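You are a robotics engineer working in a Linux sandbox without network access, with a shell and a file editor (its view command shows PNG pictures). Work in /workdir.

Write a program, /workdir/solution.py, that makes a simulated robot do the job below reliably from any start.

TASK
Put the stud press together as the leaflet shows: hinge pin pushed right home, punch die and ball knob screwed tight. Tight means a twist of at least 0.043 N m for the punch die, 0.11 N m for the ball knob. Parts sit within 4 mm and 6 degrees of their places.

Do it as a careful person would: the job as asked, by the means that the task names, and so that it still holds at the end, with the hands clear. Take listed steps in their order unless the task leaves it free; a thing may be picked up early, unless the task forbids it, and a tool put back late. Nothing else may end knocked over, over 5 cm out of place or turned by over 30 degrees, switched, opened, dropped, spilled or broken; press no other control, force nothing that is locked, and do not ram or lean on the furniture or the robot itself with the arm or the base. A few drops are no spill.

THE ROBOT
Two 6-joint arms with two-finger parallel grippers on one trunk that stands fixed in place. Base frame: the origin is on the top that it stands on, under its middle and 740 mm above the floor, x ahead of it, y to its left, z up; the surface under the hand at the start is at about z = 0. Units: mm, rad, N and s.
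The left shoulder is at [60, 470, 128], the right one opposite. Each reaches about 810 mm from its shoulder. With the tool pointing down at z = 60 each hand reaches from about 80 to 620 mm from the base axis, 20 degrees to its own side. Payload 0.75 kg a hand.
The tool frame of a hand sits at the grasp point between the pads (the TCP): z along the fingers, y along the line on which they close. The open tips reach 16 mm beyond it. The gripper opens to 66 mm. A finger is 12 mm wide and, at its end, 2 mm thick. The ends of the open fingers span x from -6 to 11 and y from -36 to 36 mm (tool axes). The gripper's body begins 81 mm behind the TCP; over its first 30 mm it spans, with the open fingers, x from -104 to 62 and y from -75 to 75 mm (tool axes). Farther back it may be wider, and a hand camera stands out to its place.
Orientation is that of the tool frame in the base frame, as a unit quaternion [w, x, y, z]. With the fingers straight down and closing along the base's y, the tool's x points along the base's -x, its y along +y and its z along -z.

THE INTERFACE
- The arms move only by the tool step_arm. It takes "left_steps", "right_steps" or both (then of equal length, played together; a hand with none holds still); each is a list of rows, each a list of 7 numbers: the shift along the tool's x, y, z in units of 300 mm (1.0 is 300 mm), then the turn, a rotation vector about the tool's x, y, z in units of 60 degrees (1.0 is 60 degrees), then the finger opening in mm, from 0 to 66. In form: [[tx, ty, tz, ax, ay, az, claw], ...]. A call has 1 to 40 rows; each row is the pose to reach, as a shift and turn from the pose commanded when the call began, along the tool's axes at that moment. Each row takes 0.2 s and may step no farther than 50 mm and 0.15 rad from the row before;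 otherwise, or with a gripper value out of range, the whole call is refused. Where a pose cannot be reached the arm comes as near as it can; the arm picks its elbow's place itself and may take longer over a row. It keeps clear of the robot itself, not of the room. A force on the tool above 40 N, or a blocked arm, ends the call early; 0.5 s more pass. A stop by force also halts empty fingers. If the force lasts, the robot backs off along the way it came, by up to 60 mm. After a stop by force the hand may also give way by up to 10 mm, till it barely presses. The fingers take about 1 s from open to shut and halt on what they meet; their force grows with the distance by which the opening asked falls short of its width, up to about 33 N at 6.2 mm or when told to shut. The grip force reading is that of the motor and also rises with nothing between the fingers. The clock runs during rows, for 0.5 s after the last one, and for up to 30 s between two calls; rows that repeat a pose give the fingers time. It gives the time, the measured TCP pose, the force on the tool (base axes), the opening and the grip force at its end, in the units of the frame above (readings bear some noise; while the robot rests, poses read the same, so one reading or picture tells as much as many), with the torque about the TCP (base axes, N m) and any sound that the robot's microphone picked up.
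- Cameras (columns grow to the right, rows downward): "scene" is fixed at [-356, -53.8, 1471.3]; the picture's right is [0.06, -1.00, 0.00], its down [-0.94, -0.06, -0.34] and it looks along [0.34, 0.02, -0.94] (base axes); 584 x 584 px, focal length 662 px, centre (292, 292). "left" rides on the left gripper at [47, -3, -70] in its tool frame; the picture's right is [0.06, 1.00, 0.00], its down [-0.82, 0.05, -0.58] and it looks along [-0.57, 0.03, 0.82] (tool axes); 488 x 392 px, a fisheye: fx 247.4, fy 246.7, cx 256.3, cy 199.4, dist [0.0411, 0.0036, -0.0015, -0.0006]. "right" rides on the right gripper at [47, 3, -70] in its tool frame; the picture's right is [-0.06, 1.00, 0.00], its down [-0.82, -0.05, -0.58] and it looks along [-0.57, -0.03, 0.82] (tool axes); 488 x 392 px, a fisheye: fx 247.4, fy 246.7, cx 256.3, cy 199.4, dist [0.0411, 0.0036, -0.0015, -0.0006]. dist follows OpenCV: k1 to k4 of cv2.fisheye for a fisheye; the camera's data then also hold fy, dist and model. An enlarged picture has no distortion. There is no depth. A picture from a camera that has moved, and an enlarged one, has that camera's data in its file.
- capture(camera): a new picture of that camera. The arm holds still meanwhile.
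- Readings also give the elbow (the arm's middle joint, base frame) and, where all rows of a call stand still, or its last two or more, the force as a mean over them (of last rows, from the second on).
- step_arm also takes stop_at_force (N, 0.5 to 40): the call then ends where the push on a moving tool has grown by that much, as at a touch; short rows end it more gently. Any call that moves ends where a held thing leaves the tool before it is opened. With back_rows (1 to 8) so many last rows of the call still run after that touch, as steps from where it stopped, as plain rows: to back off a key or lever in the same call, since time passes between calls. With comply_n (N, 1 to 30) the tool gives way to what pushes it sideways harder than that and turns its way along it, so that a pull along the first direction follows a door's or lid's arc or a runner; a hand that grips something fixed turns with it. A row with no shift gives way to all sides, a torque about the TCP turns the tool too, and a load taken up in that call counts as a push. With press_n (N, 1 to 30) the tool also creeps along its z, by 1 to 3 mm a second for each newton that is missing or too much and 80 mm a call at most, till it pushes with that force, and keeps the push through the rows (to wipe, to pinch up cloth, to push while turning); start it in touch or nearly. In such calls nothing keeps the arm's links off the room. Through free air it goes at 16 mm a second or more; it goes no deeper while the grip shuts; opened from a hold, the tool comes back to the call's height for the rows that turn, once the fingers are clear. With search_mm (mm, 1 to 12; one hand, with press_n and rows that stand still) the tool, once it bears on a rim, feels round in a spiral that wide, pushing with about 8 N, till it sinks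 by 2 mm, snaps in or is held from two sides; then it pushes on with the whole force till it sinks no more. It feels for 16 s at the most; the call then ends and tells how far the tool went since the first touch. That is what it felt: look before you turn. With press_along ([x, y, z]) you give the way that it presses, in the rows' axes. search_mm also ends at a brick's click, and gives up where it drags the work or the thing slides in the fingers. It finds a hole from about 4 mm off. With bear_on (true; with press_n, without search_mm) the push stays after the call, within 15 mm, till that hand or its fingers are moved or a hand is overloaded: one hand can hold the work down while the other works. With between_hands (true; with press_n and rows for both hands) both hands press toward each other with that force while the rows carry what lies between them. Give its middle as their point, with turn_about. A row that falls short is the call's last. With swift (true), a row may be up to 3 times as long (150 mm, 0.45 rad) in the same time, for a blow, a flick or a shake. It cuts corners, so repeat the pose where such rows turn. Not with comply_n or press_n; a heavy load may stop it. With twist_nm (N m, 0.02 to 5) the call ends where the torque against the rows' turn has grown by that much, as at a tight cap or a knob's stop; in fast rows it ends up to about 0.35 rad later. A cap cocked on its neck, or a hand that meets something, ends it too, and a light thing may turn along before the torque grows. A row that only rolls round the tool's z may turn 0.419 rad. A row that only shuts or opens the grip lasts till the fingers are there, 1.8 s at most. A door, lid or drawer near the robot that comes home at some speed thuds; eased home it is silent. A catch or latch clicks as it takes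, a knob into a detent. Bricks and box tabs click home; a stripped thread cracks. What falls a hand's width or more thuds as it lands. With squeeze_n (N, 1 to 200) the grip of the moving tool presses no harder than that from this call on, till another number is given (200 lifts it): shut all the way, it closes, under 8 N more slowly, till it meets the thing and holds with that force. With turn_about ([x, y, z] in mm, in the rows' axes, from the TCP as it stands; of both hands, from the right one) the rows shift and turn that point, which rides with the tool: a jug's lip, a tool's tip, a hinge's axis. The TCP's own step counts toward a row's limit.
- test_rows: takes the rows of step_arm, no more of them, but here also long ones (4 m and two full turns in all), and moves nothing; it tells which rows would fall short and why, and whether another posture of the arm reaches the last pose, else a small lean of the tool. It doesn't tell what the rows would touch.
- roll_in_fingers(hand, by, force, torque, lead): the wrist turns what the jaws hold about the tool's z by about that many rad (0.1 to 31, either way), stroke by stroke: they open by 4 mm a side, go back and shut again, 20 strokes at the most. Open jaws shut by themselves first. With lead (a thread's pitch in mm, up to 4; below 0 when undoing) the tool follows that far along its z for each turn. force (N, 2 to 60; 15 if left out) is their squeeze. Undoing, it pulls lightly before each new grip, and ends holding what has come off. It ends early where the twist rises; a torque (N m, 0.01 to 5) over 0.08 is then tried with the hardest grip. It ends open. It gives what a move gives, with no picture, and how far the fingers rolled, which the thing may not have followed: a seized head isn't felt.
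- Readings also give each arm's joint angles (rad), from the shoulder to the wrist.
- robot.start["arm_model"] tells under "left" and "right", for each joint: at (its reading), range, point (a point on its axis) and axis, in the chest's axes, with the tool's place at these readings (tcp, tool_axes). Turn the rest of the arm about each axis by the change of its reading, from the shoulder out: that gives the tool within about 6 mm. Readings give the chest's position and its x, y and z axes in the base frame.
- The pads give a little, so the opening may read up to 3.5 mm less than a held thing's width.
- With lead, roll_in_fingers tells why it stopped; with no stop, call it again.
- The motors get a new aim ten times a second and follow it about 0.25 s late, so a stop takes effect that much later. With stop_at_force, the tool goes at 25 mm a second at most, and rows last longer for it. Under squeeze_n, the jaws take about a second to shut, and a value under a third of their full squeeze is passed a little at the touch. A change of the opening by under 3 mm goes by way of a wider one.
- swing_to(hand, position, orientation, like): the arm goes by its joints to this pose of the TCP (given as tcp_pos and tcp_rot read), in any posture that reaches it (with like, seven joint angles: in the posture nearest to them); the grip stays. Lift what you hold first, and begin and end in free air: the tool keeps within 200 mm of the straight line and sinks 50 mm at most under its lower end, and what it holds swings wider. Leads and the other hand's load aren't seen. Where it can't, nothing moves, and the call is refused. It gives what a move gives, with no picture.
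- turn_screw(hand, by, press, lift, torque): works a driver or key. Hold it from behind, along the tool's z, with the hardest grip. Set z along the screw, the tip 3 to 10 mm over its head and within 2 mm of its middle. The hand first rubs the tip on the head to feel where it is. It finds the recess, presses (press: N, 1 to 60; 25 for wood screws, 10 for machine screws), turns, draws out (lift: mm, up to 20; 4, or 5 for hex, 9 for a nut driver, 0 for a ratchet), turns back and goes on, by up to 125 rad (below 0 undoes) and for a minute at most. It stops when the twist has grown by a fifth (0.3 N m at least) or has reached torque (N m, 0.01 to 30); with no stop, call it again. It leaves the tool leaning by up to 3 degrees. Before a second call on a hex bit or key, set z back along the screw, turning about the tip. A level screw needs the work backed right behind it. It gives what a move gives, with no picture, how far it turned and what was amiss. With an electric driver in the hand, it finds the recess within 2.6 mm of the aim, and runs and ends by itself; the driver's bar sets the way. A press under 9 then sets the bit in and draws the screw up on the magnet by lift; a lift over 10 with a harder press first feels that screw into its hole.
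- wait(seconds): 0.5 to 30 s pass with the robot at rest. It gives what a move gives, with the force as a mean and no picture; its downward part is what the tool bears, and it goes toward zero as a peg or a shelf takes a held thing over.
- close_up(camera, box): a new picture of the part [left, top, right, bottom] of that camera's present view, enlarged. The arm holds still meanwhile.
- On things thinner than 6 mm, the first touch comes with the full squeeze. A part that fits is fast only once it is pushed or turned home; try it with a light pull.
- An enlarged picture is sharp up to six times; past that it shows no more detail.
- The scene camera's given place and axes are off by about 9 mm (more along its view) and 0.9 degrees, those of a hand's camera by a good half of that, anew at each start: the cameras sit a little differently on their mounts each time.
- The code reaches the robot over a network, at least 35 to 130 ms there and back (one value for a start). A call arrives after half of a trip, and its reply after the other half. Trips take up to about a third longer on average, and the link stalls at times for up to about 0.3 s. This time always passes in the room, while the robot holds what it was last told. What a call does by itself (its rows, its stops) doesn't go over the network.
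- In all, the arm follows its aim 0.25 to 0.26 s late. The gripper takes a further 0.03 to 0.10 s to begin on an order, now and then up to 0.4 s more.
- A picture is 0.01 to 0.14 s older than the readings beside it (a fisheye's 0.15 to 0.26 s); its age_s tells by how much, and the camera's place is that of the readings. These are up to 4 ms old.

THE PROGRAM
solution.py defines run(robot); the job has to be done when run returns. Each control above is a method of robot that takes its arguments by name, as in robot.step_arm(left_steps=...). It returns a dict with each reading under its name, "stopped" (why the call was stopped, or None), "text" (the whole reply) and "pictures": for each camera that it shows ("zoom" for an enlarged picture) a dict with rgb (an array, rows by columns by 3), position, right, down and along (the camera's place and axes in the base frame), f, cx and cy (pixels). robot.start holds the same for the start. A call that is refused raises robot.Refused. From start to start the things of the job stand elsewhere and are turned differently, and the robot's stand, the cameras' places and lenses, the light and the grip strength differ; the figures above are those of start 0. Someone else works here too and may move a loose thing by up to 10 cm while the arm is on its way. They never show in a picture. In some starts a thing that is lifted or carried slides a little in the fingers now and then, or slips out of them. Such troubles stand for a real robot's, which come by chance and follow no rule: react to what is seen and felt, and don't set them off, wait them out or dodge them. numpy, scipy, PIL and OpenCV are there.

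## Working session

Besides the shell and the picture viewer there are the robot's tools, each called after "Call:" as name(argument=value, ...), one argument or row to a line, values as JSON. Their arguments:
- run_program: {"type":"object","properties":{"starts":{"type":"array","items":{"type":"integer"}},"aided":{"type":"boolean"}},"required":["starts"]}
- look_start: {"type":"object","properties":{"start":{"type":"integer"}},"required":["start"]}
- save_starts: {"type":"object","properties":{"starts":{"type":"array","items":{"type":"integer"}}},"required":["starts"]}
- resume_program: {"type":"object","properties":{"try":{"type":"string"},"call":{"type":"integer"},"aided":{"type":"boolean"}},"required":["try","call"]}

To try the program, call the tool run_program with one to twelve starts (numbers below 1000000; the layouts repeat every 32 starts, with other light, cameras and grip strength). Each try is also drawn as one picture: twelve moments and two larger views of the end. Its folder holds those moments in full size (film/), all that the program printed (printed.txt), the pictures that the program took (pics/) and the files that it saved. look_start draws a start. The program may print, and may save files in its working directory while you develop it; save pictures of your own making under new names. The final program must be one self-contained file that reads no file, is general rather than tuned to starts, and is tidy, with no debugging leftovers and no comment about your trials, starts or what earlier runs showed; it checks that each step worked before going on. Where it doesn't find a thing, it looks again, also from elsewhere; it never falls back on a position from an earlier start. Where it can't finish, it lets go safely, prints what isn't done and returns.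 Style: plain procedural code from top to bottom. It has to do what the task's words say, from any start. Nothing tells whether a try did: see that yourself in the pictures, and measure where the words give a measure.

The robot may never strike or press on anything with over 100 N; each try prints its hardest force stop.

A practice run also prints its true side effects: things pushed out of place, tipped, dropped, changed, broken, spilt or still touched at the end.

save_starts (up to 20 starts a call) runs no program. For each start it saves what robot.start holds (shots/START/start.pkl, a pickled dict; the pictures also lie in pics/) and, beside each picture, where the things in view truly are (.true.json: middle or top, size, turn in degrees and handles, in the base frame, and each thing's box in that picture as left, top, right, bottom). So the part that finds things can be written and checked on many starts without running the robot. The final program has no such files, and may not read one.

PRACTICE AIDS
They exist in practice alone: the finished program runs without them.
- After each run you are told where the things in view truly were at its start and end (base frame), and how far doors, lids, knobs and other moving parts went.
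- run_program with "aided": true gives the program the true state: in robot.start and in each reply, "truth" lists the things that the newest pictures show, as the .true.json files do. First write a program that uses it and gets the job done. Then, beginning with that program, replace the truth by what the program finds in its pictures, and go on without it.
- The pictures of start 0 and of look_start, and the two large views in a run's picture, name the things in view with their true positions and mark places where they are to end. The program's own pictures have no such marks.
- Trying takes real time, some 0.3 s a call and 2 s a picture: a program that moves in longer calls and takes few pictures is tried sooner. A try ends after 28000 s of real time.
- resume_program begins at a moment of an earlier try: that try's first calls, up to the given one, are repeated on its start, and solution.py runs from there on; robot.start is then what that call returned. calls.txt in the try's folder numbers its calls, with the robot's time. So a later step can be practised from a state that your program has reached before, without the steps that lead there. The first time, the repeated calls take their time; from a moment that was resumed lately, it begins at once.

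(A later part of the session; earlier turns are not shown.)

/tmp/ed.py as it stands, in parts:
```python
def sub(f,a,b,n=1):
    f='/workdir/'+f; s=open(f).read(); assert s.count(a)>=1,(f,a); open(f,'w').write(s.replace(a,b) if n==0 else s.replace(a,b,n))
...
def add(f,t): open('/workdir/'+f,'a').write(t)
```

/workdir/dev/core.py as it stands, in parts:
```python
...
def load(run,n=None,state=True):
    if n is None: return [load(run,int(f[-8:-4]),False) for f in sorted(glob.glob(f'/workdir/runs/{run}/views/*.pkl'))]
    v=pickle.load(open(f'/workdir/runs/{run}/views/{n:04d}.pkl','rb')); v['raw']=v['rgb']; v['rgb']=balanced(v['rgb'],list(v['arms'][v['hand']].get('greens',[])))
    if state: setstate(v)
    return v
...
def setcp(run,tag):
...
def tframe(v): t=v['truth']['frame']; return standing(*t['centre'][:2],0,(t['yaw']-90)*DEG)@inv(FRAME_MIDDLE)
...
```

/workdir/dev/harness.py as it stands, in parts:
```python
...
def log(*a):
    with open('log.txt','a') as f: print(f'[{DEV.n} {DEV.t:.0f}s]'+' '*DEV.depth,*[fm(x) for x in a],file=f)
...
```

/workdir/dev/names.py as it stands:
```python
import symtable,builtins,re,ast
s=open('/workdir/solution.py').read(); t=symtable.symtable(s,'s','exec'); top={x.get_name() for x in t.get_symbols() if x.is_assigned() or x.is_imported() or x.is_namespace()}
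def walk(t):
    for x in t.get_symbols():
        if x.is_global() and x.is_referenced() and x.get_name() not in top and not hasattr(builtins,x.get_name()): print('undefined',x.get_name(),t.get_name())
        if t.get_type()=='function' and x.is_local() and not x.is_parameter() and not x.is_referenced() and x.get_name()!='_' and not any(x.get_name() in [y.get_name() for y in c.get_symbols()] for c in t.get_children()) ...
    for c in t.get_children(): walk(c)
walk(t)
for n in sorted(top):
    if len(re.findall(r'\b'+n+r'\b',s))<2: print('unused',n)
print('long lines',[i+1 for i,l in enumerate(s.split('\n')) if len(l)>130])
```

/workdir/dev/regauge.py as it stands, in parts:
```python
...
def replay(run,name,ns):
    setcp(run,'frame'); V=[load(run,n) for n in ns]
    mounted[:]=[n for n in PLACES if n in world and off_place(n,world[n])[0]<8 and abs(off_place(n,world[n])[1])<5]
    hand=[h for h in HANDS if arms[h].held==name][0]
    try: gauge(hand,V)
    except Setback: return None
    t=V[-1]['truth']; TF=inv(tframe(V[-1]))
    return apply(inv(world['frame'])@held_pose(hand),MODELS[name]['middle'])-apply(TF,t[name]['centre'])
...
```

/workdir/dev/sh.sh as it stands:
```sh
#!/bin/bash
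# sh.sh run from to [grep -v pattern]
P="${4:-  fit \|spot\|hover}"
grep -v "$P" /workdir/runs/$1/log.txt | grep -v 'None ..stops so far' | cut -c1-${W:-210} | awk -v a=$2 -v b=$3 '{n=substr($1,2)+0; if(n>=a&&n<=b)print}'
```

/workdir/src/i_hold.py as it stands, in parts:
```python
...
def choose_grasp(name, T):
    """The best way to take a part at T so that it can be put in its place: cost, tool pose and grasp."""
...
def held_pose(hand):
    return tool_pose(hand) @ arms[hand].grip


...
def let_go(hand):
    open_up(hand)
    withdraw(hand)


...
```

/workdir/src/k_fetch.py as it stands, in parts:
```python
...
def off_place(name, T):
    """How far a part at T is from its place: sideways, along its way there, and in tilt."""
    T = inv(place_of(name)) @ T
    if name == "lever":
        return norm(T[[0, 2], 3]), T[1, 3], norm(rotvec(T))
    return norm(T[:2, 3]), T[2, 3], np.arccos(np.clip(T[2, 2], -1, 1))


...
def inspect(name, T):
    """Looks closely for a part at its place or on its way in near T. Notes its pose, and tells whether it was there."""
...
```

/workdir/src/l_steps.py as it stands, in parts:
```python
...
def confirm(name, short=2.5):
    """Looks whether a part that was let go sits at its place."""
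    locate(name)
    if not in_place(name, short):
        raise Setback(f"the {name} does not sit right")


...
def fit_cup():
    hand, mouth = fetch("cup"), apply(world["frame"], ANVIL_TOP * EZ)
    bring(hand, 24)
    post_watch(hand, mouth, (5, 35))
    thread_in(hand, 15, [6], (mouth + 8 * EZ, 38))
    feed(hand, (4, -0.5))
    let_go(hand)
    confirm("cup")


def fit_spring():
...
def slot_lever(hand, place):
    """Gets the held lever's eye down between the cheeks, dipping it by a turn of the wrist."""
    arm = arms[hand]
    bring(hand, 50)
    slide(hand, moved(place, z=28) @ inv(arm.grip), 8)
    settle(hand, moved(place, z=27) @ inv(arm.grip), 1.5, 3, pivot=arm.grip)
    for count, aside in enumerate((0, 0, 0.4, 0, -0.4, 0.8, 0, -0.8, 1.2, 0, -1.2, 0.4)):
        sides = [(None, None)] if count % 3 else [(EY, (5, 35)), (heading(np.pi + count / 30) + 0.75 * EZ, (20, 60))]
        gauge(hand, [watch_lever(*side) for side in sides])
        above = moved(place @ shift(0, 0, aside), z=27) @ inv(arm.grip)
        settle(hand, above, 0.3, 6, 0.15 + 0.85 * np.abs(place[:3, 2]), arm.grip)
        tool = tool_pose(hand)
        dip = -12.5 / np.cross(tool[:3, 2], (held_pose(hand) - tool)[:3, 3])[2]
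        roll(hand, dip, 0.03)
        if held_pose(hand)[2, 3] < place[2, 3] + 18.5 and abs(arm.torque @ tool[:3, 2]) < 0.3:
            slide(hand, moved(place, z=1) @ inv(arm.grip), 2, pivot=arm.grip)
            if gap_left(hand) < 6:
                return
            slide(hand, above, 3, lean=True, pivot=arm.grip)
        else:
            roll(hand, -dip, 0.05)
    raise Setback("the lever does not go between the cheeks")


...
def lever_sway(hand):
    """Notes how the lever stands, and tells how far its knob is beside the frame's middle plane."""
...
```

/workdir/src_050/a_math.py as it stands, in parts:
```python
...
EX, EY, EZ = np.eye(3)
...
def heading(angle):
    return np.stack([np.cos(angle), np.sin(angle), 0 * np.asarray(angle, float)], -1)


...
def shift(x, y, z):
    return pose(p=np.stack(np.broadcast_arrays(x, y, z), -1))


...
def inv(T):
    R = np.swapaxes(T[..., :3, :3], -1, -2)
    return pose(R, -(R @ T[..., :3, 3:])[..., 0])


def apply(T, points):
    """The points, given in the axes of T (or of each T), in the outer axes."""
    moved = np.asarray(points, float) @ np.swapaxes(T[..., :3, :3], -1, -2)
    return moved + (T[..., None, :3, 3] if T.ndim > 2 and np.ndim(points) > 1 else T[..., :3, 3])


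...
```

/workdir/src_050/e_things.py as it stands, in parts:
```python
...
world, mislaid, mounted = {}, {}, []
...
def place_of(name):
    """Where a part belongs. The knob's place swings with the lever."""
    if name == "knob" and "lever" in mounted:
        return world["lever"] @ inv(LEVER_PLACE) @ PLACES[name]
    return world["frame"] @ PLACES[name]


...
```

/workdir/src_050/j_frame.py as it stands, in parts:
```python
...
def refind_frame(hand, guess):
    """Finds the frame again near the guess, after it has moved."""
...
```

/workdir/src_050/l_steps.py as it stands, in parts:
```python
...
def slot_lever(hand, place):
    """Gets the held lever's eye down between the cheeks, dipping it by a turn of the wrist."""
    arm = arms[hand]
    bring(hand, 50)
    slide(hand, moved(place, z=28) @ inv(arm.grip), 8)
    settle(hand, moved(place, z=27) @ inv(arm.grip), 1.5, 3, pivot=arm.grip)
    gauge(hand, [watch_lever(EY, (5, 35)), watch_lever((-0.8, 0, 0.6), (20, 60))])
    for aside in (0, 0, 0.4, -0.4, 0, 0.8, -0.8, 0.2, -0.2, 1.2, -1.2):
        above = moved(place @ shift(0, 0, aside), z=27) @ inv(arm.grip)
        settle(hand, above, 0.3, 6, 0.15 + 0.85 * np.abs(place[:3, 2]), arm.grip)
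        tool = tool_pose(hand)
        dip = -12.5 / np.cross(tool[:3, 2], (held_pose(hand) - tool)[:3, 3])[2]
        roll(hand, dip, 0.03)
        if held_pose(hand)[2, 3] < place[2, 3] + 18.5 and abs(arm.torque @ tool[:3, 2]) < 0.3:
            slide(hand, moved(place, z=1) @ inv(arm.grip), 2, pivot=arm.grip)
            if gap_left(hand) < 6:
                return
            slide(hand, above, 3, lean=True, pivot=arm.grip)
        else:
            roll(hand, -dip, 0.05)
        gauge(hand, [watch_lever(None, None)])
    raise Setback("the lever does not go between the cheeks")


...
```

```bash
cd /workdir; python3 - <<'E'
exec(open('/workdir/dev/ed.py').read())
sub('src/l_steps.py','(heading(np.pi + count / 30) + 0.75 * EZ, (20, 60))','((-0.8, 0, 0.6), (20, 60))')
E
cat > /tmp/t5.py <<'E'
exec(open('/workdir/dev/core.py').read())
import re
park=lambda h:None
for s in (42,47,11,3):
    run=f'050_start{s}'
    L=open(f'runs/{run}/log.txt').read().split('\n')
    i0=[i for i,l in enumerate(L) if '>> straighten' in l][0]
    for i,l in enumerate(L):
        for name in ('lever','pin'):
            if f"inspect ['{name}'" in l and (i>i0 or name=='pin'):
                ns=[eval(re.search(r'fit \w+ (\[.*?\])',x).group(1)) for x in L[i-4:i] if f'fit {name}' in x][-1]
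                setcp(run,'knob'); V=[load(run,n) for n in ns]; two_views=lambda *a:V
                t=V[-1]['truth']; TF=inv(tframe(V[-1])); t0=time.time()
                if name=='lever': print(s,'sway',round(lever_sway('right'),1),apply(TF,t['knob']['centre']).round(1))
                else: print(s,'pin',inspect('pin',place_of('pin')),np.round(off_place('pin',world['pin']),1),(apply(TF,t['pin']['centre'])[1]-5).round(1),round(time.time()-t0,1))
setcp('050_start36','pin')
for z in (11.8,13,15,17): print(choose_grasp('knob',shift(390,-397,z))[0])
print(choose_grasp('knob',shift(28,-79.6,14.8))[0])
E
python3 /tmp/t5.py & python3 dev/regauge.py ram,lever | tail -20; wait
```

```text
42 pin True [1.3 3.4 0. ] 2.9 1.1
42 pin True [ 1.1 -0.   0. ] 0.1 1.0
42 pin True [1.1 2.9 0. ] 3.6 1.2
42 sway 1.2 [148.3  -1.4 265. ]
47 pin True [0.8 1.9 0. ] 2.8 1.1
47 pin True [0.5 0.3 0. ] -0.0 1.0
47 pin True [2.  1.7 0. ] 2.1 1.0
47 pin True [1.2 0.3 0. ] -0.0 1.0
47 sway 3.4 [148.3   4.  265. ]
47 sway 1.8 [148.8  -0.2 265. ]
11 pin True [1.1 0.9 0. ] 0.6 1.0
11 pin True [2.1 0.  0. ] -0.2 1.0
11 pin True [1.1 1.9 0. ] 2.0 1.1
11 pin True [1.5 0.1 0. ] -0.2 1.1
11 sway 5.1 [147.8   3.2 265. ]
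11 sway 0.3 [148.2  -1.  265. ]
11 sway 4.2 [147.9  -6.  265. ]
3 pin True [1.  0.4 0. ] -0.2 1.0
3 pin True [1.2 2.4 0. ] 2.0 1.0
3 pin True [0.7 0.1 0. ] -0.2 1.0
3 sway 2.6 [148.6   2.6 266. ]
3 sway 1.2 [148.7   1.2 265. ]
8.39533430327894
8.39533430327894
8.39533430327894
7.20066763661225
inf
ram 62 median [-0.2  0.   0.3] rms [0.57 0.52 1.14] t 0.74
    049_start6 [147, 148] [-0.3 -0.  -2.1]
    049_start6 [154, 155] [ 0.4 -1.1 -1.9]
    050_start38 [189, 190] [ 0.2 -0.5 -4.8]
    050_start44 [206, 207] [ 1.1 -0.7 -2.4]
    050_start47 [169, 170] [-0.3  0.2  5. ]
lever 57 median [-0.7  1.1 -1. ] rms [0.88 1.36 0.82] t 0.66
    049_start10 [410] [-3.1 -0.2  1.2]
    049_start15 [323] [-1.8 -1.8  1.1]
    049_start2 [562] [0.1 3.1 0.1]
    049_start4 [356] [1.5 2.7 0.3]
    049_start7 [365, 367] [-0.2 -2.8 -0.4]
    049_start7 [376] [-2.  -2.6  0.8]
    049_start7 [398] [ 0.6 -2.1 -0.8]
    050_start33 [466] [-1.1 -0.9  2.2]
    050_start34 [412] [-0.4  3.2 -0.7]
    050_start36 [359, 361] [ 0.2  2.8 -0.3]
    050_start36 [367] [-2.2  2.9  2.3]
    050_start36 [374] [-1.5  2.3  1.3]
    050_start5 [535] [-2.3 -0.3  1.8]
```

```bash
cd /workdir; cat > /tmp/t6.py <<'E'
__name__='x'
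exec(open('/workdir/dev/regauge.py').read())
_a=anchors_for
def anchors_for(n,v):
    r=_a(n,v); print('  slacks',r[1]); return r
for ns in ([359,361],[367],[374]):
    print(replay('050_start36','lever',ns), (inv(world['frame'])@held_pose('right'))[:3,3].round(1))
E
python3 /tmp/t6.py; W=200 dev/sh.sh 050_start36 350 390 "spot" | head -40
```

```text
  slacks [0.15, 0.15]
[-0.5   3.84 -1.27] [-54.7  -4.  225.3]
  slacks [0.15]
[-2.87  3.94  1.28] [-55.   -3.7 226. ]
  slacks [0.15]
[-2.19  3.36  0.25] [-55.9  -4.2 226.4]
[352 708s]  take [18.5, 24.1]
[353 710s]  >> slot_lever right
[353 710s]   >> bring right 50
[361 730s]        fit frame [359] 0.54 moved [2.6, 1.5, -0.6, -0.0, 0.1, 0.1]
[361 730s]        fit frame [361] 0.46 moved [2.4, 0.5, -1.8, -0.0, 0.1, 0.0]
[361 730s]   anchors_for ['lever', [0.15, 1.5], '']
[361 730s]        fit lever [359, 361] 0.86 moved [-2.4, 2.4, 0.8, -0.1, -0.2, -0.1]
[361 730s]   gauge lever aside 1.9 gap 27.3 tilt 2.7 lag [-1.5 -0.2 -0.2] fingers 18.5
[365 735s]   roll ['right', -0.13, 'q5', 0.22, 'T', 0.59, 'gap', 19.0, 23.9, 'tcp', [45.8, -4.8, 236.6]]
[366 736s]   roll ['right', 0.13, 'q5', 0.32, 'T', -0.12, 'gap', 18.6, 23.6, 'tcp', [45.9, -4.8, 235.7]]
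[367 736s]        fit frame [367] 0.46 moved [2.1, 0.6, -1.9, -0.0, 0.2, -0.0]
[367 736s]   anchors_for ['lever', [1.5], '']
[367 736s]        fit lever [367] 0.96 moved [-1.3, 0.0, -0.1, -0.1, 0.1, 0.2]
[367 736s]   gauge lever aside 1.0 gap 25.9 tilt 2.5 lag [-1.   0.4 -0.2] fingers 18.6
[372 742s]   roll ['right', -0.13, 'q5', 0.24, 'T', 0.43, 'gap', 18.8, 23.9, 'tcp', [46.0, -3.8, 238.3]]
[373 743s]   roll ['right', 0.13, 'q5', 0.33, 'T', -0.13, 'gap', 18.5, 23.7, 'tcp', [44.7, -3.9, 236.5]]
[374 743s]        fit frame [374] 0.44 moved [2.3, 0.7, -1.7, -0.0, 0.1, 0.0]
[374 743s]   anchors_for ['lever', [1.5], '']
[374 743s]        fit lever [374] 0.97 moved [-1.6, -0.6, -0.5, -0.4, 0.4, 0.7]
[374 743s]   gauge lever aside 1.9 gap 27.0 tilt 2.3 lag [ 1.2  0.2 -0.8] fingers 18.5
[377 747s]   roll ['right', -0.13, 'q5', 0.23, 'T', 0.57, 'gap', 18.9, 23.3, 'tcp', [46.7, -4.2, 237.4]]
[378 748s]   roll ['right', 0.13, 'q5', 0.33, 'T', -0.04, 'gap', 18.5, 23.8, 'tcp', [46.9, -4.2, 236.6]]
[379 748s]        fit frame [379] 0.44 moved [2.1, 1.0, -1.9, 0.0, 0.2, 0.0]
[379 748s]   anchors_for ['lever', [1.5], '']
[379 748s]        fit lever [379] 0.95 moved [-2.6, -0.8, -0.7, -0.6, 0.6, 1.1]
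[379 748s]   gauge lever aside 0.9 gap 26.4 tilt 2.5 lag [-1.   0.1 -0.4] fingers 18.5
[386 756s]   roll ['right', -0.13, 'q5', 0.23, 'T', 0.6, 'gap', 18.8, 24.0, 'tcp', [44.9, -4.5, 238.1]]
[387 757s]   roll ['right', 0.13, 'q5', 0.33, 'T', -0.12, 'gap', 18.5, 24.2, 'tcp', [44.2, -4.5, 236.9]]
[388 757s]        fit frame [388] 0.47 moved [2.4, 0.9, -1.8, -0.0, 0.1, 0.0]
[388 757s]   anchors_for ['lever', [1.5], '']
[388 757s]        fit lever [388] 0.95 moved [-2.8, -0.6, -0.8, -0.6, 0.6, 1.2]
[388 757s]   gauge lever aside 2.8 gap 27.2 tilt 2.1 lag [ 1.9  1.1 -0.3] fingers 18.5
```

```bash
cd /workdir; cat > /tmp/t7.py <<'E'
exec(open('/workdir/dev/core.py').read())
for run in sorted(glob.glob('runs/049_*')+glob.glob('runs/050_*')):
    out=[]; F0=None
    for tag in 'frame cup ram punch lever pin knob'.split():
        if not os.path.exists(f'{run}/cp_{tag}.pkl'): continue
        d=pickle.load(open(f'{run}/cp_{tag}.pkl','rb')); t=d['truth']['frame']; c=np.array([*t['centre'][:2],t['yaw']])
        F0=c if F0 is None else F0
        out.append(f"{tag[:2]} {(c-F0).astype(int).tolist()}" if np.any(c!=F0) else tag[:2]); F0=c
    print(run[5:],' '.join(out))
E
python3 /tmp/t7.py
```

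```text
049_start1 fr cu ra pu le pi kn
049_start10 fr cu ra pu [1, 0, 1] le pi kn
049_start11 fr cu [-1, 0, 0] ra
049_start12 fr cu ra pu le pi kn
049_start13 fr cu ra pu [1, 1, 1] le pi kn
049_start15 fr cu ra pu le pi kn
049_start2 fr cu ra pu le pi kn
049_start4 fr cu ra pu [1, 1, 1] le pi kn [0, 0, -1]
049_start6 fr cu ra pu le pi kn
049_start7 fr cu ra pu [0, -1, -1] le pi kn
049_start8 fr cu ra pu [0, 0, -1] le pi kn
049_start9 fr cu ra pu le pi kn
050_start0 fr cu ra [0, 0, -1] pu [0, 0, 1] le pi kn [0, 0, -1]
050_start11 fr cu ra pu [2, 1, 1] le pi kn
050_start14 fr cu ra pu le pi kn
050_start3 fr cu ra pu le pi kn
050_start33 fr cu ra pu le pi kn
050_start34 fr cu ra pu le pi kn
050_start36 fr cu ra pu [3, 1, 2] le pi kn
050_start38 fr cu ra pu le pi kn
050_start42 fr cu ra pu [1, 1, 1] le pi kn [0, -1, 0]
050_start44 fr cu ra pu [1, 0, 0] le pi kn
050_start47 fr cu ra pu le pi kn
050_start5 fr cu ra pu le pi kn
```

```bash
cd /workdir; grep -h "search_frame" runs/049_*/log.txt runs/050_*/log.txt | awk '{print $4}' | sort | uniq -c; grep -B3 -A1 "search_frame \[False" runs/049_*/log.txt runs/050_*/log.txt | cut -c1-150 | head -50
```

```text
      4 [False,
    115 [True,
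runs/049_start1/log.txt-[739 1549s]   inspect ['knob', True, [[309.7, -151.5, 267.3], 'z', [0.55, -0.68, 0.48], 'aside 7.3 gap 2.1 tilt 0.0', 'TRUE [3
runs/049_start1/log.txt-[739 1549s]  !!! SETBACK the knob does not sit right whole>fit_knob>confirm>_sb
runs/049_start1/log.txt-[739 1549s] >> clear_hands
runs/049_start1/log.txt:[744 1558s] search_frame [False, '', '', '']
runs/049_start1/log.txt-[746 1560s] search_frame [True, 0.73, [192.3, 5.6], -50.91]
--
runs/049_start11/log.txt-[362 823s]        fit punch [362] 0.62 moved [-0.8, -2.0, -1.0, 0.8, -1.5, -0.0]
runs/049_start11/log.txt-[362 823s]   gauge punch aside 2.6 gap -124.9 tilt 0.2 lag [ 0.6 -0.   0.7] fingers 13.6
runs/049_start11/log.txt-[365 827s]   >> let_go left
runs/049_start11/log.txt:[371 838s] search_frame [False, '', '', '']
runs/049_start11/log.txt-[373 841s] search_frame [True, 0.96, [187.1, 58.6], -49.93]
--
runs/049_start13/log.txt-[502 1132s]        fit knob [502] 0.0 moved [-0.0, -0.0, -0.0, 0.0, -0.0, -0.0]
runs/049_start13/log.txt-[502 1132s]   !!! SETBACK the knob is not where it was whole>fit_knob>fetch>take>last_look>_sb
runs/049_start13/log.txt-[502 1132s] >> clear_hands
runs/049_start13/log.txt:[507 1142s] search_frame [False, '', '', '']
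runs/049_start13/log.txt-[509 1145s] search_frame [True, 0.86, [195.5, -0.3], -47.84]
--
runs/050_start14/log.txt-[362 756s]         fit pin [362] 0.76 moved [-0.2, 1.5, 1.8, 0.0, -0.1, -0.9]
runs/050_start14/log.txt-[366 760s]    !!! SETBACK the fingers missed the pin whole>fit_lever>stage>restage>take>_sb
runs/050_start14/log.txt-[366 760s] >> clear_hands
runs/050_start14/log.txt:[372 772s] search_frame [False, '', '', '']
runs/050_start14/log.txt-[374 774s] search_frame [True, 0.79, [177.2, 20.3], -50.26]
```

```bash
cd /workdir; python3 - <<'E'
exec(open('/workdir/dev/ed.py').read())
sub('src/l_steps.py','''    let_go(hand)
    confirm("punch", 1.2)''','''    let_go(hand)
    park(turner)
    refind_frame(hand, world["frame"])
    confirm("punch", 1.2)''')
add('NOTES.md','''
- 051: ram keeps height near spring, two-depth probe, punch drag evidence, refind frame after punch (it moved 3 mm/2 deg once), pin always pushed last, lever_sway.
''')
E
python3 dev/build.py all; python3 dev/names.py | head; rm -rf src_051; cp -r src src_051
```

```text
2877 lines
unused local R shape
unused local one shape
unused local other shape
unused local along find_edges
unused local marks paced
unused local doubt find_leaflet
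unused local lookup plan_search
unused local middle near_poses
unused local tilts near_poses
unused local level near_poses
```

Call:
run_program(
  starts=[71,72,73,77,68,70,64,75,74,65,66,67],
  aided=true,
)

```text
start 71: the program ran to its end; ended at 1463 s after 756 calls; force stops 0; side effects: none; picture: runs/051_start71/film.png
truly, at the start (base frame, mm): stud press frame middle [235.0, -1.0, 105.0], turned -95.0 degrees; cup die middle [150.0, 245.0, 46.0], turned -90.0 degrees; return spring middle [150.0, 175.0, 61.0], turned -90.0 degrees; ram middle [287.0, 224.0, 48.0], turned 97.0 degrees; press lever middle [193.0, -212.0, 23.0], turned -79.0 degrees; hinge pin middle [280.0, 114.0, 7.0], turned 123.0 degrees; punch die middle [39.0, 169.0, 15.0], turned -63.0 degrees; ball knob middle [-1.0, -93.0, 16.0], turned 20.0 degrees; stud press leaflet middle [460.0, -52.0, 133.0], turned -93.0 degrees; die tray middle [165.0, 210.0, 29.0], turned -90.0 degrees; lever tray middle [182.0, -204.0, 9.0], turned -96.0 degrees
truly, at the end (base frame, mm): stud press frame middle [186.0, 5.0, 105.0], turned 40.0 degrees; cup die middle [209.0, -22.0, 35.0], turned 89.0 degrees; return spring middle [208.0, -22.0, 165.0], turned 66.0 degrees; ram middle [208.0, -21.0, 140.0], turned -50.0 degrees; press lever middle [236.0, -53.0, 229.0], turned 41.0 degrees; hinge pin middle [178.0, 22.0, 199.0], turned 130.0 degrees; punch die middle [208.0, -21.0, 85.0], turned 46.0 degrees; ball knob middle [306.0, -133.0, 265.0], turned -128.0 degrees; die tray middle [165.0, 210.0, 29.0], turned -90.0 degrees; lever tray middle [182.0, -204.0, 9.0], turned -96.0 degrees; stud press leaflet middle [460.0, -52.0, 133.0], turned -93.0 degrees
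The stud press is put together.

start 72: the program ran to its end; ended at 1439 s after 639 calls; force stops 0; side effects: none; picture: runs/051_start72/film.png
truly, at the start (base frame, mm): stud press frame middle [215.0, 7.0, 105.0], turned -96.0 degrees; cup die middle [148.0, 245.0, 46.0], turned -89.0 degrees; return spring middle [149.0, 175.0, 61.0], turned -89.0 degrees; ram middle [128.0, 120.0, 48.0], turned -81.0 degrees; press lever middle [162.0, -271.0, 23.0], turned -59.0 degrees; hinge pin middle [186.0, 143.0, 13.0], turned 86.0 degrees; punch die middle [180.0, 405.0, 15.0], turned -123.0 degrees; ball knob middle [13.0, -102.0, 16.0], turned -113.0 degrees; stud press leaflet middle [447.0, -21.0, 133.0], turned -91.0 degrees; die tray middle [164.0, 210.0, 29.0], turned -89.0 degrees; lever tray middle [150.0, -267.0, 9.0], turned -77.0 degrees
truly, at the end (base frame, mm): stud press frame middle [175.0, 2.0, 105.0], turned 40.0 degrees; cup die middle [197.0, -25.0, 35.0], turned -67.0 degrees; return spring middle [197.0, -26.0, 165.0], turned 102.0 degrees; ram middle [198.0, -25.0, 140.0], turned -126.0 degrees; press lever middle [225.0, -56.0, 229.0], turned 41.0 degrees; hinge pin middle [167.0, 19.0, 199.0], turned 130.0 degrees; punch die middle [197.0, -25.0, 85.0], turned -44.0 degrees; ball knob middle [295.0, -137.0, 266.0], turned -163.0 degrees; lever tray middle [150.0, -267.0, 9.0], turned -77.0 degrees; die tray middle [163.0, 211.0, 29.0], turned -89.0 degrees; stud press leaflet middle [447.0, -21.0, 133.0], turned -91.0 degrees
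Setback: the fingers missed the pin
The stud press is put together.

start 73: the program ran to its end; ended at 1368 s after 610 calls; force stops 0; side effects: none; picture: runs/051_start73/film.png
truly, at the start (base frame, mm): stud press frame middle [149.0, 8.0, 105.0], turned 153.0 degrees; cup die middle [84.0, 269.0, 46.0], turned -85.0 degrees; return spring middle [90.0, 199.0, 61.0], turned -85.0 degrees; ram middle [27.0, 168.0, 54.0], turned -159.0 degrees; press lever middle [98.0, -259.0, 23.0], turned -82.0 degrees; hinge pin middle [262.0, 198.0, 7.0], turned -40.0 degrees; punch die middle [-1.0, 266.0, 21.0], turned 160.0 degrees; ball knob middle [-1.0, -179.0, 22.0], turned -100.0 degrees; stud press leaflet middle [414.0, 41.0, 133.0], turned -89.0 degrees; die tray middle [102.0, 235.0, 29.0], turned -85.0 degrees; lever tray middle [88.0, -250.0, 9.0], turned -100.0 degrees
truly, at the end (base frame, mm): stud press frame middle [179.0, 5.0, 105.0], turned 39.0 degrees; cup die middle [201.0, -23.0, 35.0], turned -83.0 degrees; return spring middle [202.0, -22.0, 165.0], turned 124.0 degrees; ram middle [201.0, -23.0, 140.0], turned -158.0 degrees; press lever middle [228.0, -55.0, 229.0], turned 39.0 degrees; hinge pin middle [172.0, 22.0, 199.0], turned 129.0 degrees; punch die middle [201.0, -22.0, 85.0], turned -98.0 degrees; ball knob middle [295.0, -138.0, 265.0], turned -117.0 degrees; die tray middle [102.0, 235.0, 29.0], turned -85.0 degrees; lever tray middle [88.0, -251.0, 9.0], turned -100.0 degrees; stud press leaflet middle [414.0, 41.0, 133.0], turned -89.0 degrees
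The stud press is put together.

start 77: the program ran to its end; ended at 766 s after 349 calls; force stops 0; side effects: none; picture: runs/051_start77/film.png
truly, at the start (base frame, mm): stud press frame middle [213.0, 10.0, 105.0], turned 173.0 degrees; cup die middle [150.0, 245.0, 46.0], turned -90.0 degrees; return spring middle [150.0, 175.0, 61.0], turned -90.0 degrees; ram middle [193.0, 386.0, 48.0], turned -1.0 degrees; press lever middle [181.0, -218.0, 23.0], turned -72.0 degrees; hinge pin middle [252.0, 152.0, 14.0], turned 158.0 degrees; punch die middle [74.0, 243.0, 21.0], turned 81.0 degrees; ball knob middle [-15.0, -174.0, 16.0], turned 77.0 degrees; stud press leaflet middle [454.0, 75.0, 133.0], turned -98.0 degrees; die tray middle [165.0, 210.0, 29.0], turned -90.0 degrees; lever tray middle [170.0, -211.0, 9.0], turned -89.0 degrees
truly, at the end (base frame, mm): stud press frame middle [196.0, -3.0, 105.0], turned 39.0 degrees; cup die middle [218.0, -30.0, 35.0], turned -107.0 degrees; return spring middle [219.0, -30.0, 165.0], turned 97.0 degrees; ram middle [218.0, -30.0, 140.0], turned 160.0 degrees; press lever middle [181.0, -218.0, 23.0], turned -72.0 degrees; hinge pin middle [254.0, 152.0, 14.0], turned 157.0 degrees; punch die middle [221.0, -77.0, 23.0], turned 83.0 degrees; ball knob middle [-15.0, -174.0, 16.0], turned 77.0 degrees; stud press leaflet middle [454.0, 75.0, 133.0], turned -98.0 degrees; lever tray middle [170.0, -211.0, 9.0], turned -89.0 degrees; die tray middle [165.0, 212.0, 29.0], turned -90.0 degrees
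Setback: there is no way to take the punch
Setback: there is no way to take the punch
Setback: the left arm has no free way
Setback: there is no way to take the punch
Setback: there is no way to take the punch
ABORT too many setbacks

start 68: the program ran to its end; ended at 1258 s after 528 calls; force stops 0; side effects: none; picture: runs/051_start68/film.png
truly, at the start (base frame, mm): stud press frame middle [178.0, -10.0, 105.0], turned 110.0 degrees; cup die middle [150.0, 245.0, 46.0], turned -90.0 degrees; return spring middle [150.0, 175.0, 61.0], turned -90.0 degrees; ram middle [-3.0, 139.0, 48.0], turned 59.0 degrees; press lever middle [200.0, -251.0, 23.0], turned -70.0 degrees; hinge pin middle [197.0, 91.0, 7.0], turned -116.0 degrees; punch die middle [152.0, 321.0, 15.0], turned 99.0 degrees; ball knob middle [23.0, -80.0, 16.0], turned -112.0 degrees; stud press leaflet middle [461.0, 14.0, 133.0], turned -92.0 degrees; die tray middle [165.0, 210.0, 29.0], turned -90.0 degrees; lever tray middle [188.0, -245.0, 9.0], turned -87.0 degrees
truly, at the end (base frame, mm): stud press frame middle [165.0, -24.0, 105.0], turned 41.0 degrees; cup die middle [188.0, -51.0, 35.0], turned -69.0 degrees; return spring middle [188.0, -51.0, 165.0], turned 103.0 degrees; ram middle [188.0, -51.0, 140.0], turned -163.0 degrees; press lever middle [216.0, -82.0, 229.0], turned 41.0 degrees; hinge pin middle [157.0, -7.0, 199.0], turned 131.0 degrees; punch die middle [188.0, -50.0, 85.0], turned -169.0 degrees; ball knob middle [286.0, -162.0, 265.0], turned 65.0 degrees; die tray middle [167.0, 215.0, 29.0], turned -91.0 degrees; lever tray middle [188.0, -245.0, 9.0], turned -87.0 degrees; stud press leaflet middle [461.0, 14.0, 133.0], turned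 -92.0 degrees
The stud press is put together.

start 70: the program ran to its end; ended at 1455 s after 705 calls; force stops 0; side effects: none; picture: runs/051_start70/film.png
truly, at the start (base frame, mm): stud press frame middle [209.0, -1.0, 105.0], turned 92.0 degrees; cup die middle [149.0, 267.0, 46.0], turned -94.0 degrees; return spring middle [144.0, 197.0, 61.0], turned -94.0 degrees; ram middle [142.0, 141.0, 48.0], turned 79.0 degrees; press lever middle [194.0, -239.0, 23.0], turned -78.0 degrees; hinge pin middle [188.0, 162.0, 13.0], turned -86.0 degrees; punch die middle [75.0, 109.0, 15.0], turned -179.0 degrees; ball knob middle [-13.0, -94.0, 16.0], turned 119.0 degrees; stud press leaflet middle [461.0, -12.0, 133.0], turned -89.0 degrees; die tray middle [161.0, 231.0, 29.0], turned -94.0 degrees; lever tray middle [184.0, -231.0, 9.0], turned -95.0 degrees
truly, at the end (base frame, mm): stud press frame middle [200.0, -9.0, 105.0], turned 42.0 degrees; cup die middle [223.0, -35.0, 35.0], turned 119.0 degrees; return spring middle [223.0, -37.0, 165.0], turned 118.0 degrees; ram middle [223.0, -35.0, 140.0], turned -159.0 degrees; press lever middle [251.0, -67.0, 229.0], turned 42.0 degrees; hinge pin middle [192.0, 8.0, 199.0], turned 132.0 degrees; punch die middle [223.0, -35.0, 85.0], turned 150.0 degrees; ball knob middle [322.0, -146.0, 265.0], turned 34.0 degrees; die tray middle [159.0, 234.0, 29.0], turned -94.0 degrees; lever tray middle [184.0, -231.0, 9.0], turned -95.0 degrees; stud press leaflet middle [461.0, -12.0, 133.0], turned -89.0 degrees
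The stud press is put together.

start 64: the program ran to its end; ended at 1870 s after 753 calls; force stops 0; side effects: none; picture: runs/051_start64/film.png
truly, at the start (base frame, mm): stud press frame middle [172.0, 24.0, 105.0], turned -98.0 degrees; cup die middle [100.0, 295.0, 46.0], turned -90.0 degrees; return spring middle [100.0, 225.0, 61.0], turned -90.0 degrees; ram middle [-11.0, 99.0, 48.0], turned 8.0 degrees; press lever middle [138.0, -178.0, 23.0], turned -77.0 degrees; hinge pin middle [160.0, 144.0, 7.0], turned 156.0 degrees; punch die middle [44.0, 302.0, 21.0], turned -42.0 degrees; ball knob middle [-62.0, -168.0, 15.0], turned 93.0 degrees; stud press leaflet middle [403.0, 102.0, 133.0], turned -90.0 degrees; die tray middle [115.0, 260.0, 29.0], turned -90.0 degrees
truly, at the end (base frame, mm): stud press frame middle [197.0, 25.0, 105.0], turned 39.0 degrees; cup die middle [219.0, -2.0, 35.0], turned -69.0 degrees; return spring middle [219.0, -3.0, 165.0], turned 42.0 degrees; ram middle [219.0, -2.0, 140.0], turned 86.0 degrees; press lever middle [246.0, -34.0, 229.0], turned 40.0 degrees; hinge pin middle [190.0, 42.0, 199.0], turned -51.0 degrees; punch die middle [218.0, -2.0, 85.0], turned 104.0 degrees; ball knob middle [314.0, -117.0, 265.0], turned 43.0 degrees; die tray middle [114.0, 260.0, 29.0], turned -90.0 degrees; stud press leaflet middle [403.0, 102.0, 133.0], turned -90.0 degrees; lever tray middle [127.0, -170.0, 9.0], turned -95.0 degrees
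Setback: the knob's hole points aside
The stud press is put together.

start 75: the program ran to its end; ended at 1544 s after 743 calls; force stops 0; side effects: none; picture: runs/051_start75/film.png
truly, at the start (base frame, mm): stud press frame middle [241.0, 51.0, 105.0], turned -91.0 degrees; cup die middle [133.0, 306.0, 46.0], turned -93.0 degrees; return spring middle [130.0, 236.0, 61.0], turned -93.0 degrees; ram middle [317.0, 182.0, 48.0], turned -154.0 degrees; press lever middle [193.0, -161.0, 23.0], turned -67.0 degrees; hinge pin middle [258.0, 236.0, 14.0], turned -68.0 degrees; ball knob middle [-13.0, -106.0, 16.0], turned 143.0 degrees; die tray middle [147.0, 270.0, 29.0], turned -93.0 degrees; stud press leaflet middle [460.0, 75.0, 133.0], turned -91.0 degrees
truly, at the end (base frame, mm): stud press frame middle [174.0, 4.0, 105.0], turned 40.0 degrees; cup die middle [196.0, -23.0, 35.0], turned 87.0 degrees; return spring middle [196.0, -24.0, 165.0], turned 85.0 degrees; ram middle [196.0, -24.0, 140.0], turned -7.0 degrees; press lever middle [382.0, -403.0, 5.0], turned -90.0 degrees; hinge pin middle [388.0, 397.0, 7.0], turned -34.0 degrees; punch die middle [196.0, -24.0, 85.0], turned -22.0 degrees; ball knob middle [-13.0, -106.0, 16.0], turned 143.0 degrees; lever tray middle [202.0, -192.0, 9.0], turned -84.0 degrees; die tray middle [143.0, 272.0, 29.0], turned -92.0 degrees; stud press leaflet middle [461.0, 75.0, 133.0], turned -90.0 degrees
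Setback: the ram slipped out of the left hand
Setback: the lever slipped out of the right hand
Setback: the lever could not be laid ready
Setback: the lever could not be laid ready
Setback: the lever slipped out of the right hand
ABORT too many setbacks

start 74: the program ran to its end; ended at 1339 s after 614 calls; force stops 0; side effects: none; picture: runs/051_start74/film.png
truly, at the start (base frame, mm): stud press frame middle [180.0, 8.0, 105.0], turned -156.0 degrees; cup die middle [150.0, 245.0, 46.0], turned -90.0 degrees; return spring middle [150.0, 175.0, 61.0], turned -90.0 degrees; ram middle [43.0, 155.0, 48.0], turned 154.0 degrees; press lever middle [194.0, -249.0, 23.0], turned -67.0 degrees; hinge pin middle [318.0, 197.0, 7.0], turned 129.0 degrees; punch die middle [52.0, 305.0, 15.0], turned 31.0 degrees; ball knob middle [-10.0, -86.0, 16.0], turned 72.0 degrees; die tray middle [165.0, 210.0, 29.0], turned -90.0 degrees; stud press leaflet middle [447.0, 7.0, 133.0], turned -89.0 degrees; lever tray middle [183.0, -244.0, 9.0], turned -84.0 degrees
truly, at the end (base frame, mm): stud press frame middle [203.0, -7.0, 105.0], turned 43.0 degrees; cup die middle [227.0, -32.0, 35.0], turned 94.0 degrees; return spring middle [227.0, -33.0, 165.0], turned 154.0 degrees; ram middle [226.0, -33.0, 140.0], turned -96.0 degrees; press lever middle [255.0, -63.0, 229.0], turned 43.0 degrees; hinge pin middle [194.0, 10.0, 199.0], turned 133.0 degrees; punch die middle [226.0, -32.0, 85.0], turned 10.0 degrees; ball knob middle [327.0, -142.0, 265.0], turned 101.0 degrees; die tray middle [163.0, 211.0, 29.0], turned -89.0 degrees; lever tray middle [183.0, -244.0, 9.0], turned -84.0 degrees; stud press leaflet middle [450.0, 7.0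, 133.0], turned -90.0 degrees
Setback: the knob is not where it was
The stud press is put together.

start 65: the program ran to its end; ended at 1425 s after 658 calls; force stops 0; side effects: none; picture: runs/051_start65/film.png
truly, at the start (base frame, mm): stud press frame middle [184.0, -27.0, 105.0], turned -87.0 degrees; cup die middle [180.0, 288.0, 46.0], turned -85.0 degrees; return spring middle [187.0, 219.0, 61.0], turned -85.0 degrees; ram middle [39.0, 261.0, 48.0], turned 15.0 degrees; press lever middle [194.0, -217.0, 23.0], turned -72.0 degrees; hinge pin middle [193.0, 58.0, 7.0], turned -98.0 degrees; punch die middle [102.0, 302.0, 21.0], turned -75.0 degrees; ball knob middle [-14.0, -104.0, 16.0], turned 12.0 degrees; stud press leaflet middle [462.0, 24.0, 133.0], turned -89.0 degrees; die tray middle [198.0, 255.0, 29.0], turned -85.0 degrees; lever tray middle [183.0, -211.0, 9.0], turned -90.0 degrees
truly, at the end (base frame, mm): stud press frame middle [209.0, -4.0, 105.0], turned 41.0 degrees; cup die middle [231.0, -31.0, 35.0], turned -83.0 degrees; return spring middle [232.0, -30.0, 165.0], turned 75.0 degrees; ram middle [232.0, -31.0, 140.0], turned -81.0 degrees; press lever middle [260.0, -62.0, 229.0], turned 42.0 degrees; hinge pin middle [201.0, 12.0, 199.0], turned 131.0 degrees; punch die middle [232.0, -31.0, 85.0], turned -159.0 degrees; ball knob middle [331.0, -142.0, 265.0], turned -44.0 degrees; die tray middle [198.0, 255.0, 29.0], turned -85.0 degrees; lever tray middle [183.0, -211.0, 9.0], turned -90.0 degrees; stud press leaflet middle [462.0, 24.0, 133.0], turned -89.0 degrees
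Setback: the pin slipped out of the left hand
Setback: the lever slipped out of the right hand
The stud press is put together.

start 66: the program ran to its end; ended at 1969 s after 532 calls; force stops 0; side effects: none; picture: runs/051_start66/film.png
truly, at the start (base frame, mm): stud press frame middle [240.0, 11.0, 105.0], turned 162.0 degrees; cup die middle [150.0, 245.0, 46.0], turned -90.0 degrees; return spring middle [150.0, 175.0, 61.0], turned -90.0 degrees; press lever middle [176.0, -212.0, 23.0], turned -72.0 degrees; hinge pin middle [300.0, 152.0, 7.0], turned 8.0 degrees; punch die middle [92.0, 27.0, 15.0], turned 168.0 degrees; ball knob middle [-6.0, -203.0, 16.0], turned -150.0 degrees; stud press leaflet middle [438.0, 10.0, 133.0], turned -88.0 degrees; die tray middle [165.0, 210.0, 29.0], turned -90.0 degrees; lever tray middle [165.0, -205.0, 9.0], turned -90.0 degrees
truly, at the end (base frame, mm): stud press frame middle [210.0, 8.0, 105.0], turned 42.0 degrees; cup die middle [387.0, 422.0, 11.0], turned -91.0 degrees; return spring middle [150.0, 175.0, 61.0], turned -90.0 degrees; ram middle [27.0, 89.0, 48.0], turned 13.0 degrees; press lever middle [176.0, -212.0, 23.0], turned -72.0 degrees; hinge pin middle [300.0, 152.0, 7.0], turned 8.0 degrees; punch die middle [92.0, 27.0, 15.0], turned 168.0 degrees; ball knob middle [-6.0, -203.0, 16.0], turned -150.0 degrees; lever tray middle [165.0, -205.0, 9.0], turned -90.0 degrees; die tray middle [165.0, 210.0, 29.0], turned -90.0 degrees; stud press leaflet middle [438.0, 10.0, 133.0], turned -88.0 degrees
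Setback: the cup slipped out of the left hand
Setback: not found: cup
Setback: not found: cup
Setback: not found: cup
Setback: not found: cup
ABORT too many setbacks

start 67: the program ran to its end; ended at 1433 s after 612 calls; force stops 0; side effects: none; picture: runs/051_start67/film.png
truly, at the start (base frame, mm): stud press frame middle [227.0, -16.0, 105.0], turned -93.0 degrees; cup die middle [144.0, 261.0, 46.0], turned -93.0 degrees; return spring middle [141.0, 191.0, 61.0], turned -93.0 degrees; ram middle [89.0, 140.0, 48.0], turned -67.0 degrees; press lever middle [190.0, -204.0, 23.0], turned -67.0 degrees; hinge pin middle [255.0, 87.0, 7.0], turned 120.0 degrees; punch die middle [98.0, 192.0, 21.0], turned 105.0 degrees; ball knob middle [-17.0, -257.0, 16.0], turned 74.0 degrees; stud press leaflet middle [451.0, -32.0, 133.0], turned -89.0 degrees; die tray middle [157.0, 225.0, 29.0], turned -93.0 degrees; lever tray middle [179.0, -198.0, 9.0], turned -85.0 degrees
truly, at the end (base frame, mm): stud press frame middle [176.0, 8.0, 105.0], turned 39.0 degrees; cup die middle [199.0, -19.0, 35.0], turned 85.0 degrees; return spring middle [199.0, -20.0, 165.0], turned 6.0 degrees; ram middle [199.0, -19.0, 140.0], turned -11.0 degrees; press lever middle [226.0, -50.0, 229.0], turned 40.0 degrees; hinge pin middle [169.0, 25.0, 199.0], turned 130.0 degrees; punch die middle [198.0, -19.0, 85.0], turned -28.0 degrees; ball knob middle [296.0, -132.0, 265.0], turned 143.0 degrees; die tray middle [155.0, 227.0, 29.0], turned -92.0 degrees; lever tray middle [179.0, -198.0, 9.0], turned -85.0 degrees; stud press leaflet middle [451.0, -32.0, 133.0], turned -89.0 degrees
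The stud press is put together.
```

```bash
cd /workdir; python3 dev/stat.py 051; grep -n "CHECKPOINT ram" runs/051_start77/log.txt; W=220 dev/sh.sh 051_start77 200 400 "  fit frame\|anchors_for\|hover" | tail -62
```

```text
64 S S [seen 274] Rpi D T T T [fram 192] cu2 [cup 71] [spri 59] S ra2 ra1 [ram 316] Rpu o [punc 278] sl1 pi1 w w [leve 152] P [pin 48] Rkn h27. !! h0.2 kn2 [knob 369] P
65 S S [seen 162] Rpi !! D T T T [fram 184] cu2 [cup 68] [spri 53] ra3 ra2 [ram 96] Rpu [punc 259] S !! S sl1 pi3 w w [leve 234] P [pin 32] h0.4 kn3 [knob 273] P
66 S S [seen 198] D D T D T [fram 186] Rcu !! [fram 100] S !! [fram 302] S !! [fram 276] S !! [fram 284] S !! [fram 284] S !!
67 S S [seen 172] Rpi D D T T [fram 219] cu1 [cup 68] [spri 55] ra1 ra1 [ram 86] Rpu [punc 271] sl1 pi3 w w w [leve 157] P [pin 41] h0.2 kn3 [knob 269] P
68 S S [seen 169] T [fram 46] cu1 [cup 57] [spri 51] ra2 ra1 [ram 91] Rpu [punc 263] sl1 pi1 w w w [leve 151] P [pin 53] Rkn h0.4 kn3 [knob 295] P
70 S S [seen 203] T [fram 54] cu3 [cup 72] [spri 48] ra1 ra1 [ram 92] Rpu [punc 285] Rpi sl1 pi15 w w [leve 292] P [pin 38] Rkn h0.1 kn3 [knob 324] P
71 S S [seen 173] D T T [fram 107] cu1 [cup 61] [spri 57] ra2 ra2 [ram 88] Rpu [punc 289] sl1 pi20 w w [leve 300] P [pin 37] h0.4 kn3 [knob 296] P
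72 S S [seen 149] Rpi ROOM Rra Rpi !! D T T [fram 220] cu1 [cup 51] [spri 56] ra2 ra1 [ram 84] Rpu [punc 264] Rpi sl2 pi1 w w w [leve 225] P [pin 32] h0.2 kn3 [knob 295] P
73 S S [seen 175] D T D T [fram 139] cu1 [cup 54] [spri 57] ra1 ra1 [ram 77] Rpu [punc 298] sl2 pi1 w w o w w [leve 179] P [pin 38] h0.6 kn3 [knob 266] P
74 S S [seen 177] T T [fram 69] cu1 [cup 62] [spri 56] ra2 ra1 [ram 83] Rpu [punc 251] sl1 pi1 w w [leve 152] P [pin 34] Rkn !! S h0.2 kn3 [knob 371] P
75 S S [seen 182] D T T [fram 141] cu1 [cup 67] [spri 53] !! S ra1 ra1 [ram 117] Rpu [punc 298] S Rpi !! S Rle S Rle Rle Rle !! Rle Rle Rle Rle !! Rle Rle !! S Rle Rle !!
77 S S [seen 180] D T T [fram 113] cu2 [cup 73] [spri 52] ra4 ra4 [ram 109] Rpu S Rpu ROOM !! Rpu ROOM !! !! Rpu ROOM !! Rpu ROOM !! Rpu ROOM !!
201:[254 527s] CHECKPOINT ram call 254 real 773 cpu 72
[291 601s]     spot ('punch', [(0.21, 0.65, [224.0, -77.0, 21.0]), (0.06, 0.34, [217.0, -45.0, 54.0])])
[297 626s]          fit punch [294, 297] 0.69 moved [0.3, 0.2, 0.7, -1.2, -5.0, -0.9]
[297 626s]     look_closely ['punch', True, [[224.0, -76.7, 20.7], 'z', [-0.99, 0.11, 0.0], '', 'TRUE [221.0, -77.0, 23.0] in frame [38.2, -27.1, 23.0] yaw 83.0 tilt 90']]
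[298 632s]  choose_grasp ['punch', inf, '']
[298 632s]  >> restage punch
[298 632s]  >> make_room punch
[298 632s]   !!! SETBACK there is no way to take the punch whole>fit_punch>fetch>stage>make_room>_sb
[298 632s] >> clear_hands
[302 639s] search_frame [True, 0.75, [188.9, 7.1], -50.87]
[302 639s] >> locate punch
[307 657s]       fit punch [304, 307] 0.63 moved [-0.9, -0.4, 0.1, -4.4, 1.5, -0.4]
[307 657s]  look_closely ['punch', True, [[223.1, -77.0, 21.0], 'z', [-0.99, 0.12, 0.02], '', 'TRUE [221.0, -77.0, 23.0] in frame [38.2, -27.1, 23.0] yaw 83.0 tilt 90']]
[307 657s] >> fit_punch
[307 657s]  choose_grasp ['punch', inf, '']
[307 657s]  >> restage punch
[307 657s]  >> make_room punch
[307 657s]   !!! SETBACK there is no way to take the punch whole>fit_punch>fetch>stage>make_room>_sb
[307 657s] >> clear_hands
[312 670s] search_frame [False, '', '', '']
[314 673s] search_frame [True, 0.71, [189.5, 7.3], -51.04]
[314 673s] >> locate punch
[316 679s]  !!! SETBACK the left arm has no free way whole>locate>look_closely>two_views>go_and_see>go_to_best>_sb
[316 679s] >> clear_hands
[321 689s] search_frame [False, '', '', '']
[323 692s] search_frame [True, 0.91, [189.6, 8.1], -50.8]
[323 692s] >> locate punch
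[329 714s]       fit punch [326, 329] 0.61 moved [0.3, 0.1, -0.4, 0.5, 0.0, 0.2]
[329 714s]  look_closely ['punch', True, [[223.4, -76.9, 20.7], 'z', [-0.99, 0.12, 0.02], '', 'TRUE [221.0, -77.0, 23.0] in frame [38.2, -27.1, 23.0] yaw 83.0 tilt 90']]
[329 714s] >> fit_punch
[329 714s]  choose_grasp ['punch', inf, '']
[329 714s]  >> restage punch
[329 714s]  >> make_room punch
[329 714s]   !!! SETBACK there is no way to take the punch whole>fit_punch>fetch>stage>make_room>_sb
[329 714s] >> clear_hands
[334 725s] search_frame [True, 0.87, [189.7, 8.1], -50.81]
[334 725s] >> locate punch
[339 744s]       fit punch [336, 339] 0.62 moved [0.4, 0.3, 0.6, -2.0, -0.5, 0.2]
[339 744s]  look_closely ['punch', True, [[223.8, -76.6, 21.0], 'z', [-0.99, 0.11, 0.01], '', 'TRUE [221.0, -77.0, 23.0] in frame [38.2, -27.1, 23.0] yaw 83.0 tilt 90']]
[339 744s] >> fit_punch
[339 744s]  choose_grasp ['punch', inf, '']
[339 744s]  >> restage punch
[339 744s]  >> make_room punch
[339 744s]   !!! SETBACK there is no way to take the punch whole>fit_punch>fetch>stage>make_room>_sb
[339 744s] >> clear_hands
[344 756s] search_frame [True, 0.73, [190.0, 8.4], -50.86]
[344 756s] >> locate punch
[348 765s]       fit punch [346, 348] 0.7 moved [-0.9, -1.1, -0.1, -4.3, 0.6, -0.3]
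[348 765s]  look_closely ['punch', True, [[222.9, -77.6, 20.9], 'z', [-0.99, 0.12, 0.01], '', 'TRUE [221.0, -77.0, 23.0] in frame [38.2, -27.1, 23.0] yaw 83.0 tilt 90']]
[348 765s] >> fit_punch
[348 765s]  choose_grasp ['punch', inf, '']
[348 765s]  >> restage punch
[348 765s]  >> make_room punch
[348 765s]   !!! SETBACK there is no way to take the punch whole>fit_punch>fetch>stage>make_room>_sb
[348 765s] ABORT too many setbacks
[348 765s] END ['cup', 'spring', 'ram'] real 1010 cpu 101
[349 765s]     cup TRUE [218.0, -30.0, 35.0] in frame [-0.2, 0.1, 35.0] yaw -107.0 tilt 0
[349 765s]     spring TRUE [219.0, -30.0, 165.0] in frame [0.5, 0.9, 165.0] yaw 97.0 tilt 0
[349 765s]     ram TRUE [218.0, -30.0, 140.0] in frame [-0.2, 0.1, 140.0] yaw 160.0 tilt 0
[349 765s]     punch TRUE [221.0, -77.0, 23.0] in frame [38.2, -27.1, 23.0] yaw 83.0 tilt 90
[349 765s]     lever TRUE [181.0, -218.0, 23.0] in frame [122.6, -147.0, 23.0] yaw -72.0 tilt 90
[349 765s]     pin TRUE [254.0, 152.0, 14.0] in frame [-119.0, 142.6, 14.0] yaw 157.0 tilt 90
[349 765s]     knob TRUE [-15.0, -174.0, 16.0] in frame [-34.9, -271.6, 16.0] yaw 77.0 tilt 0
```

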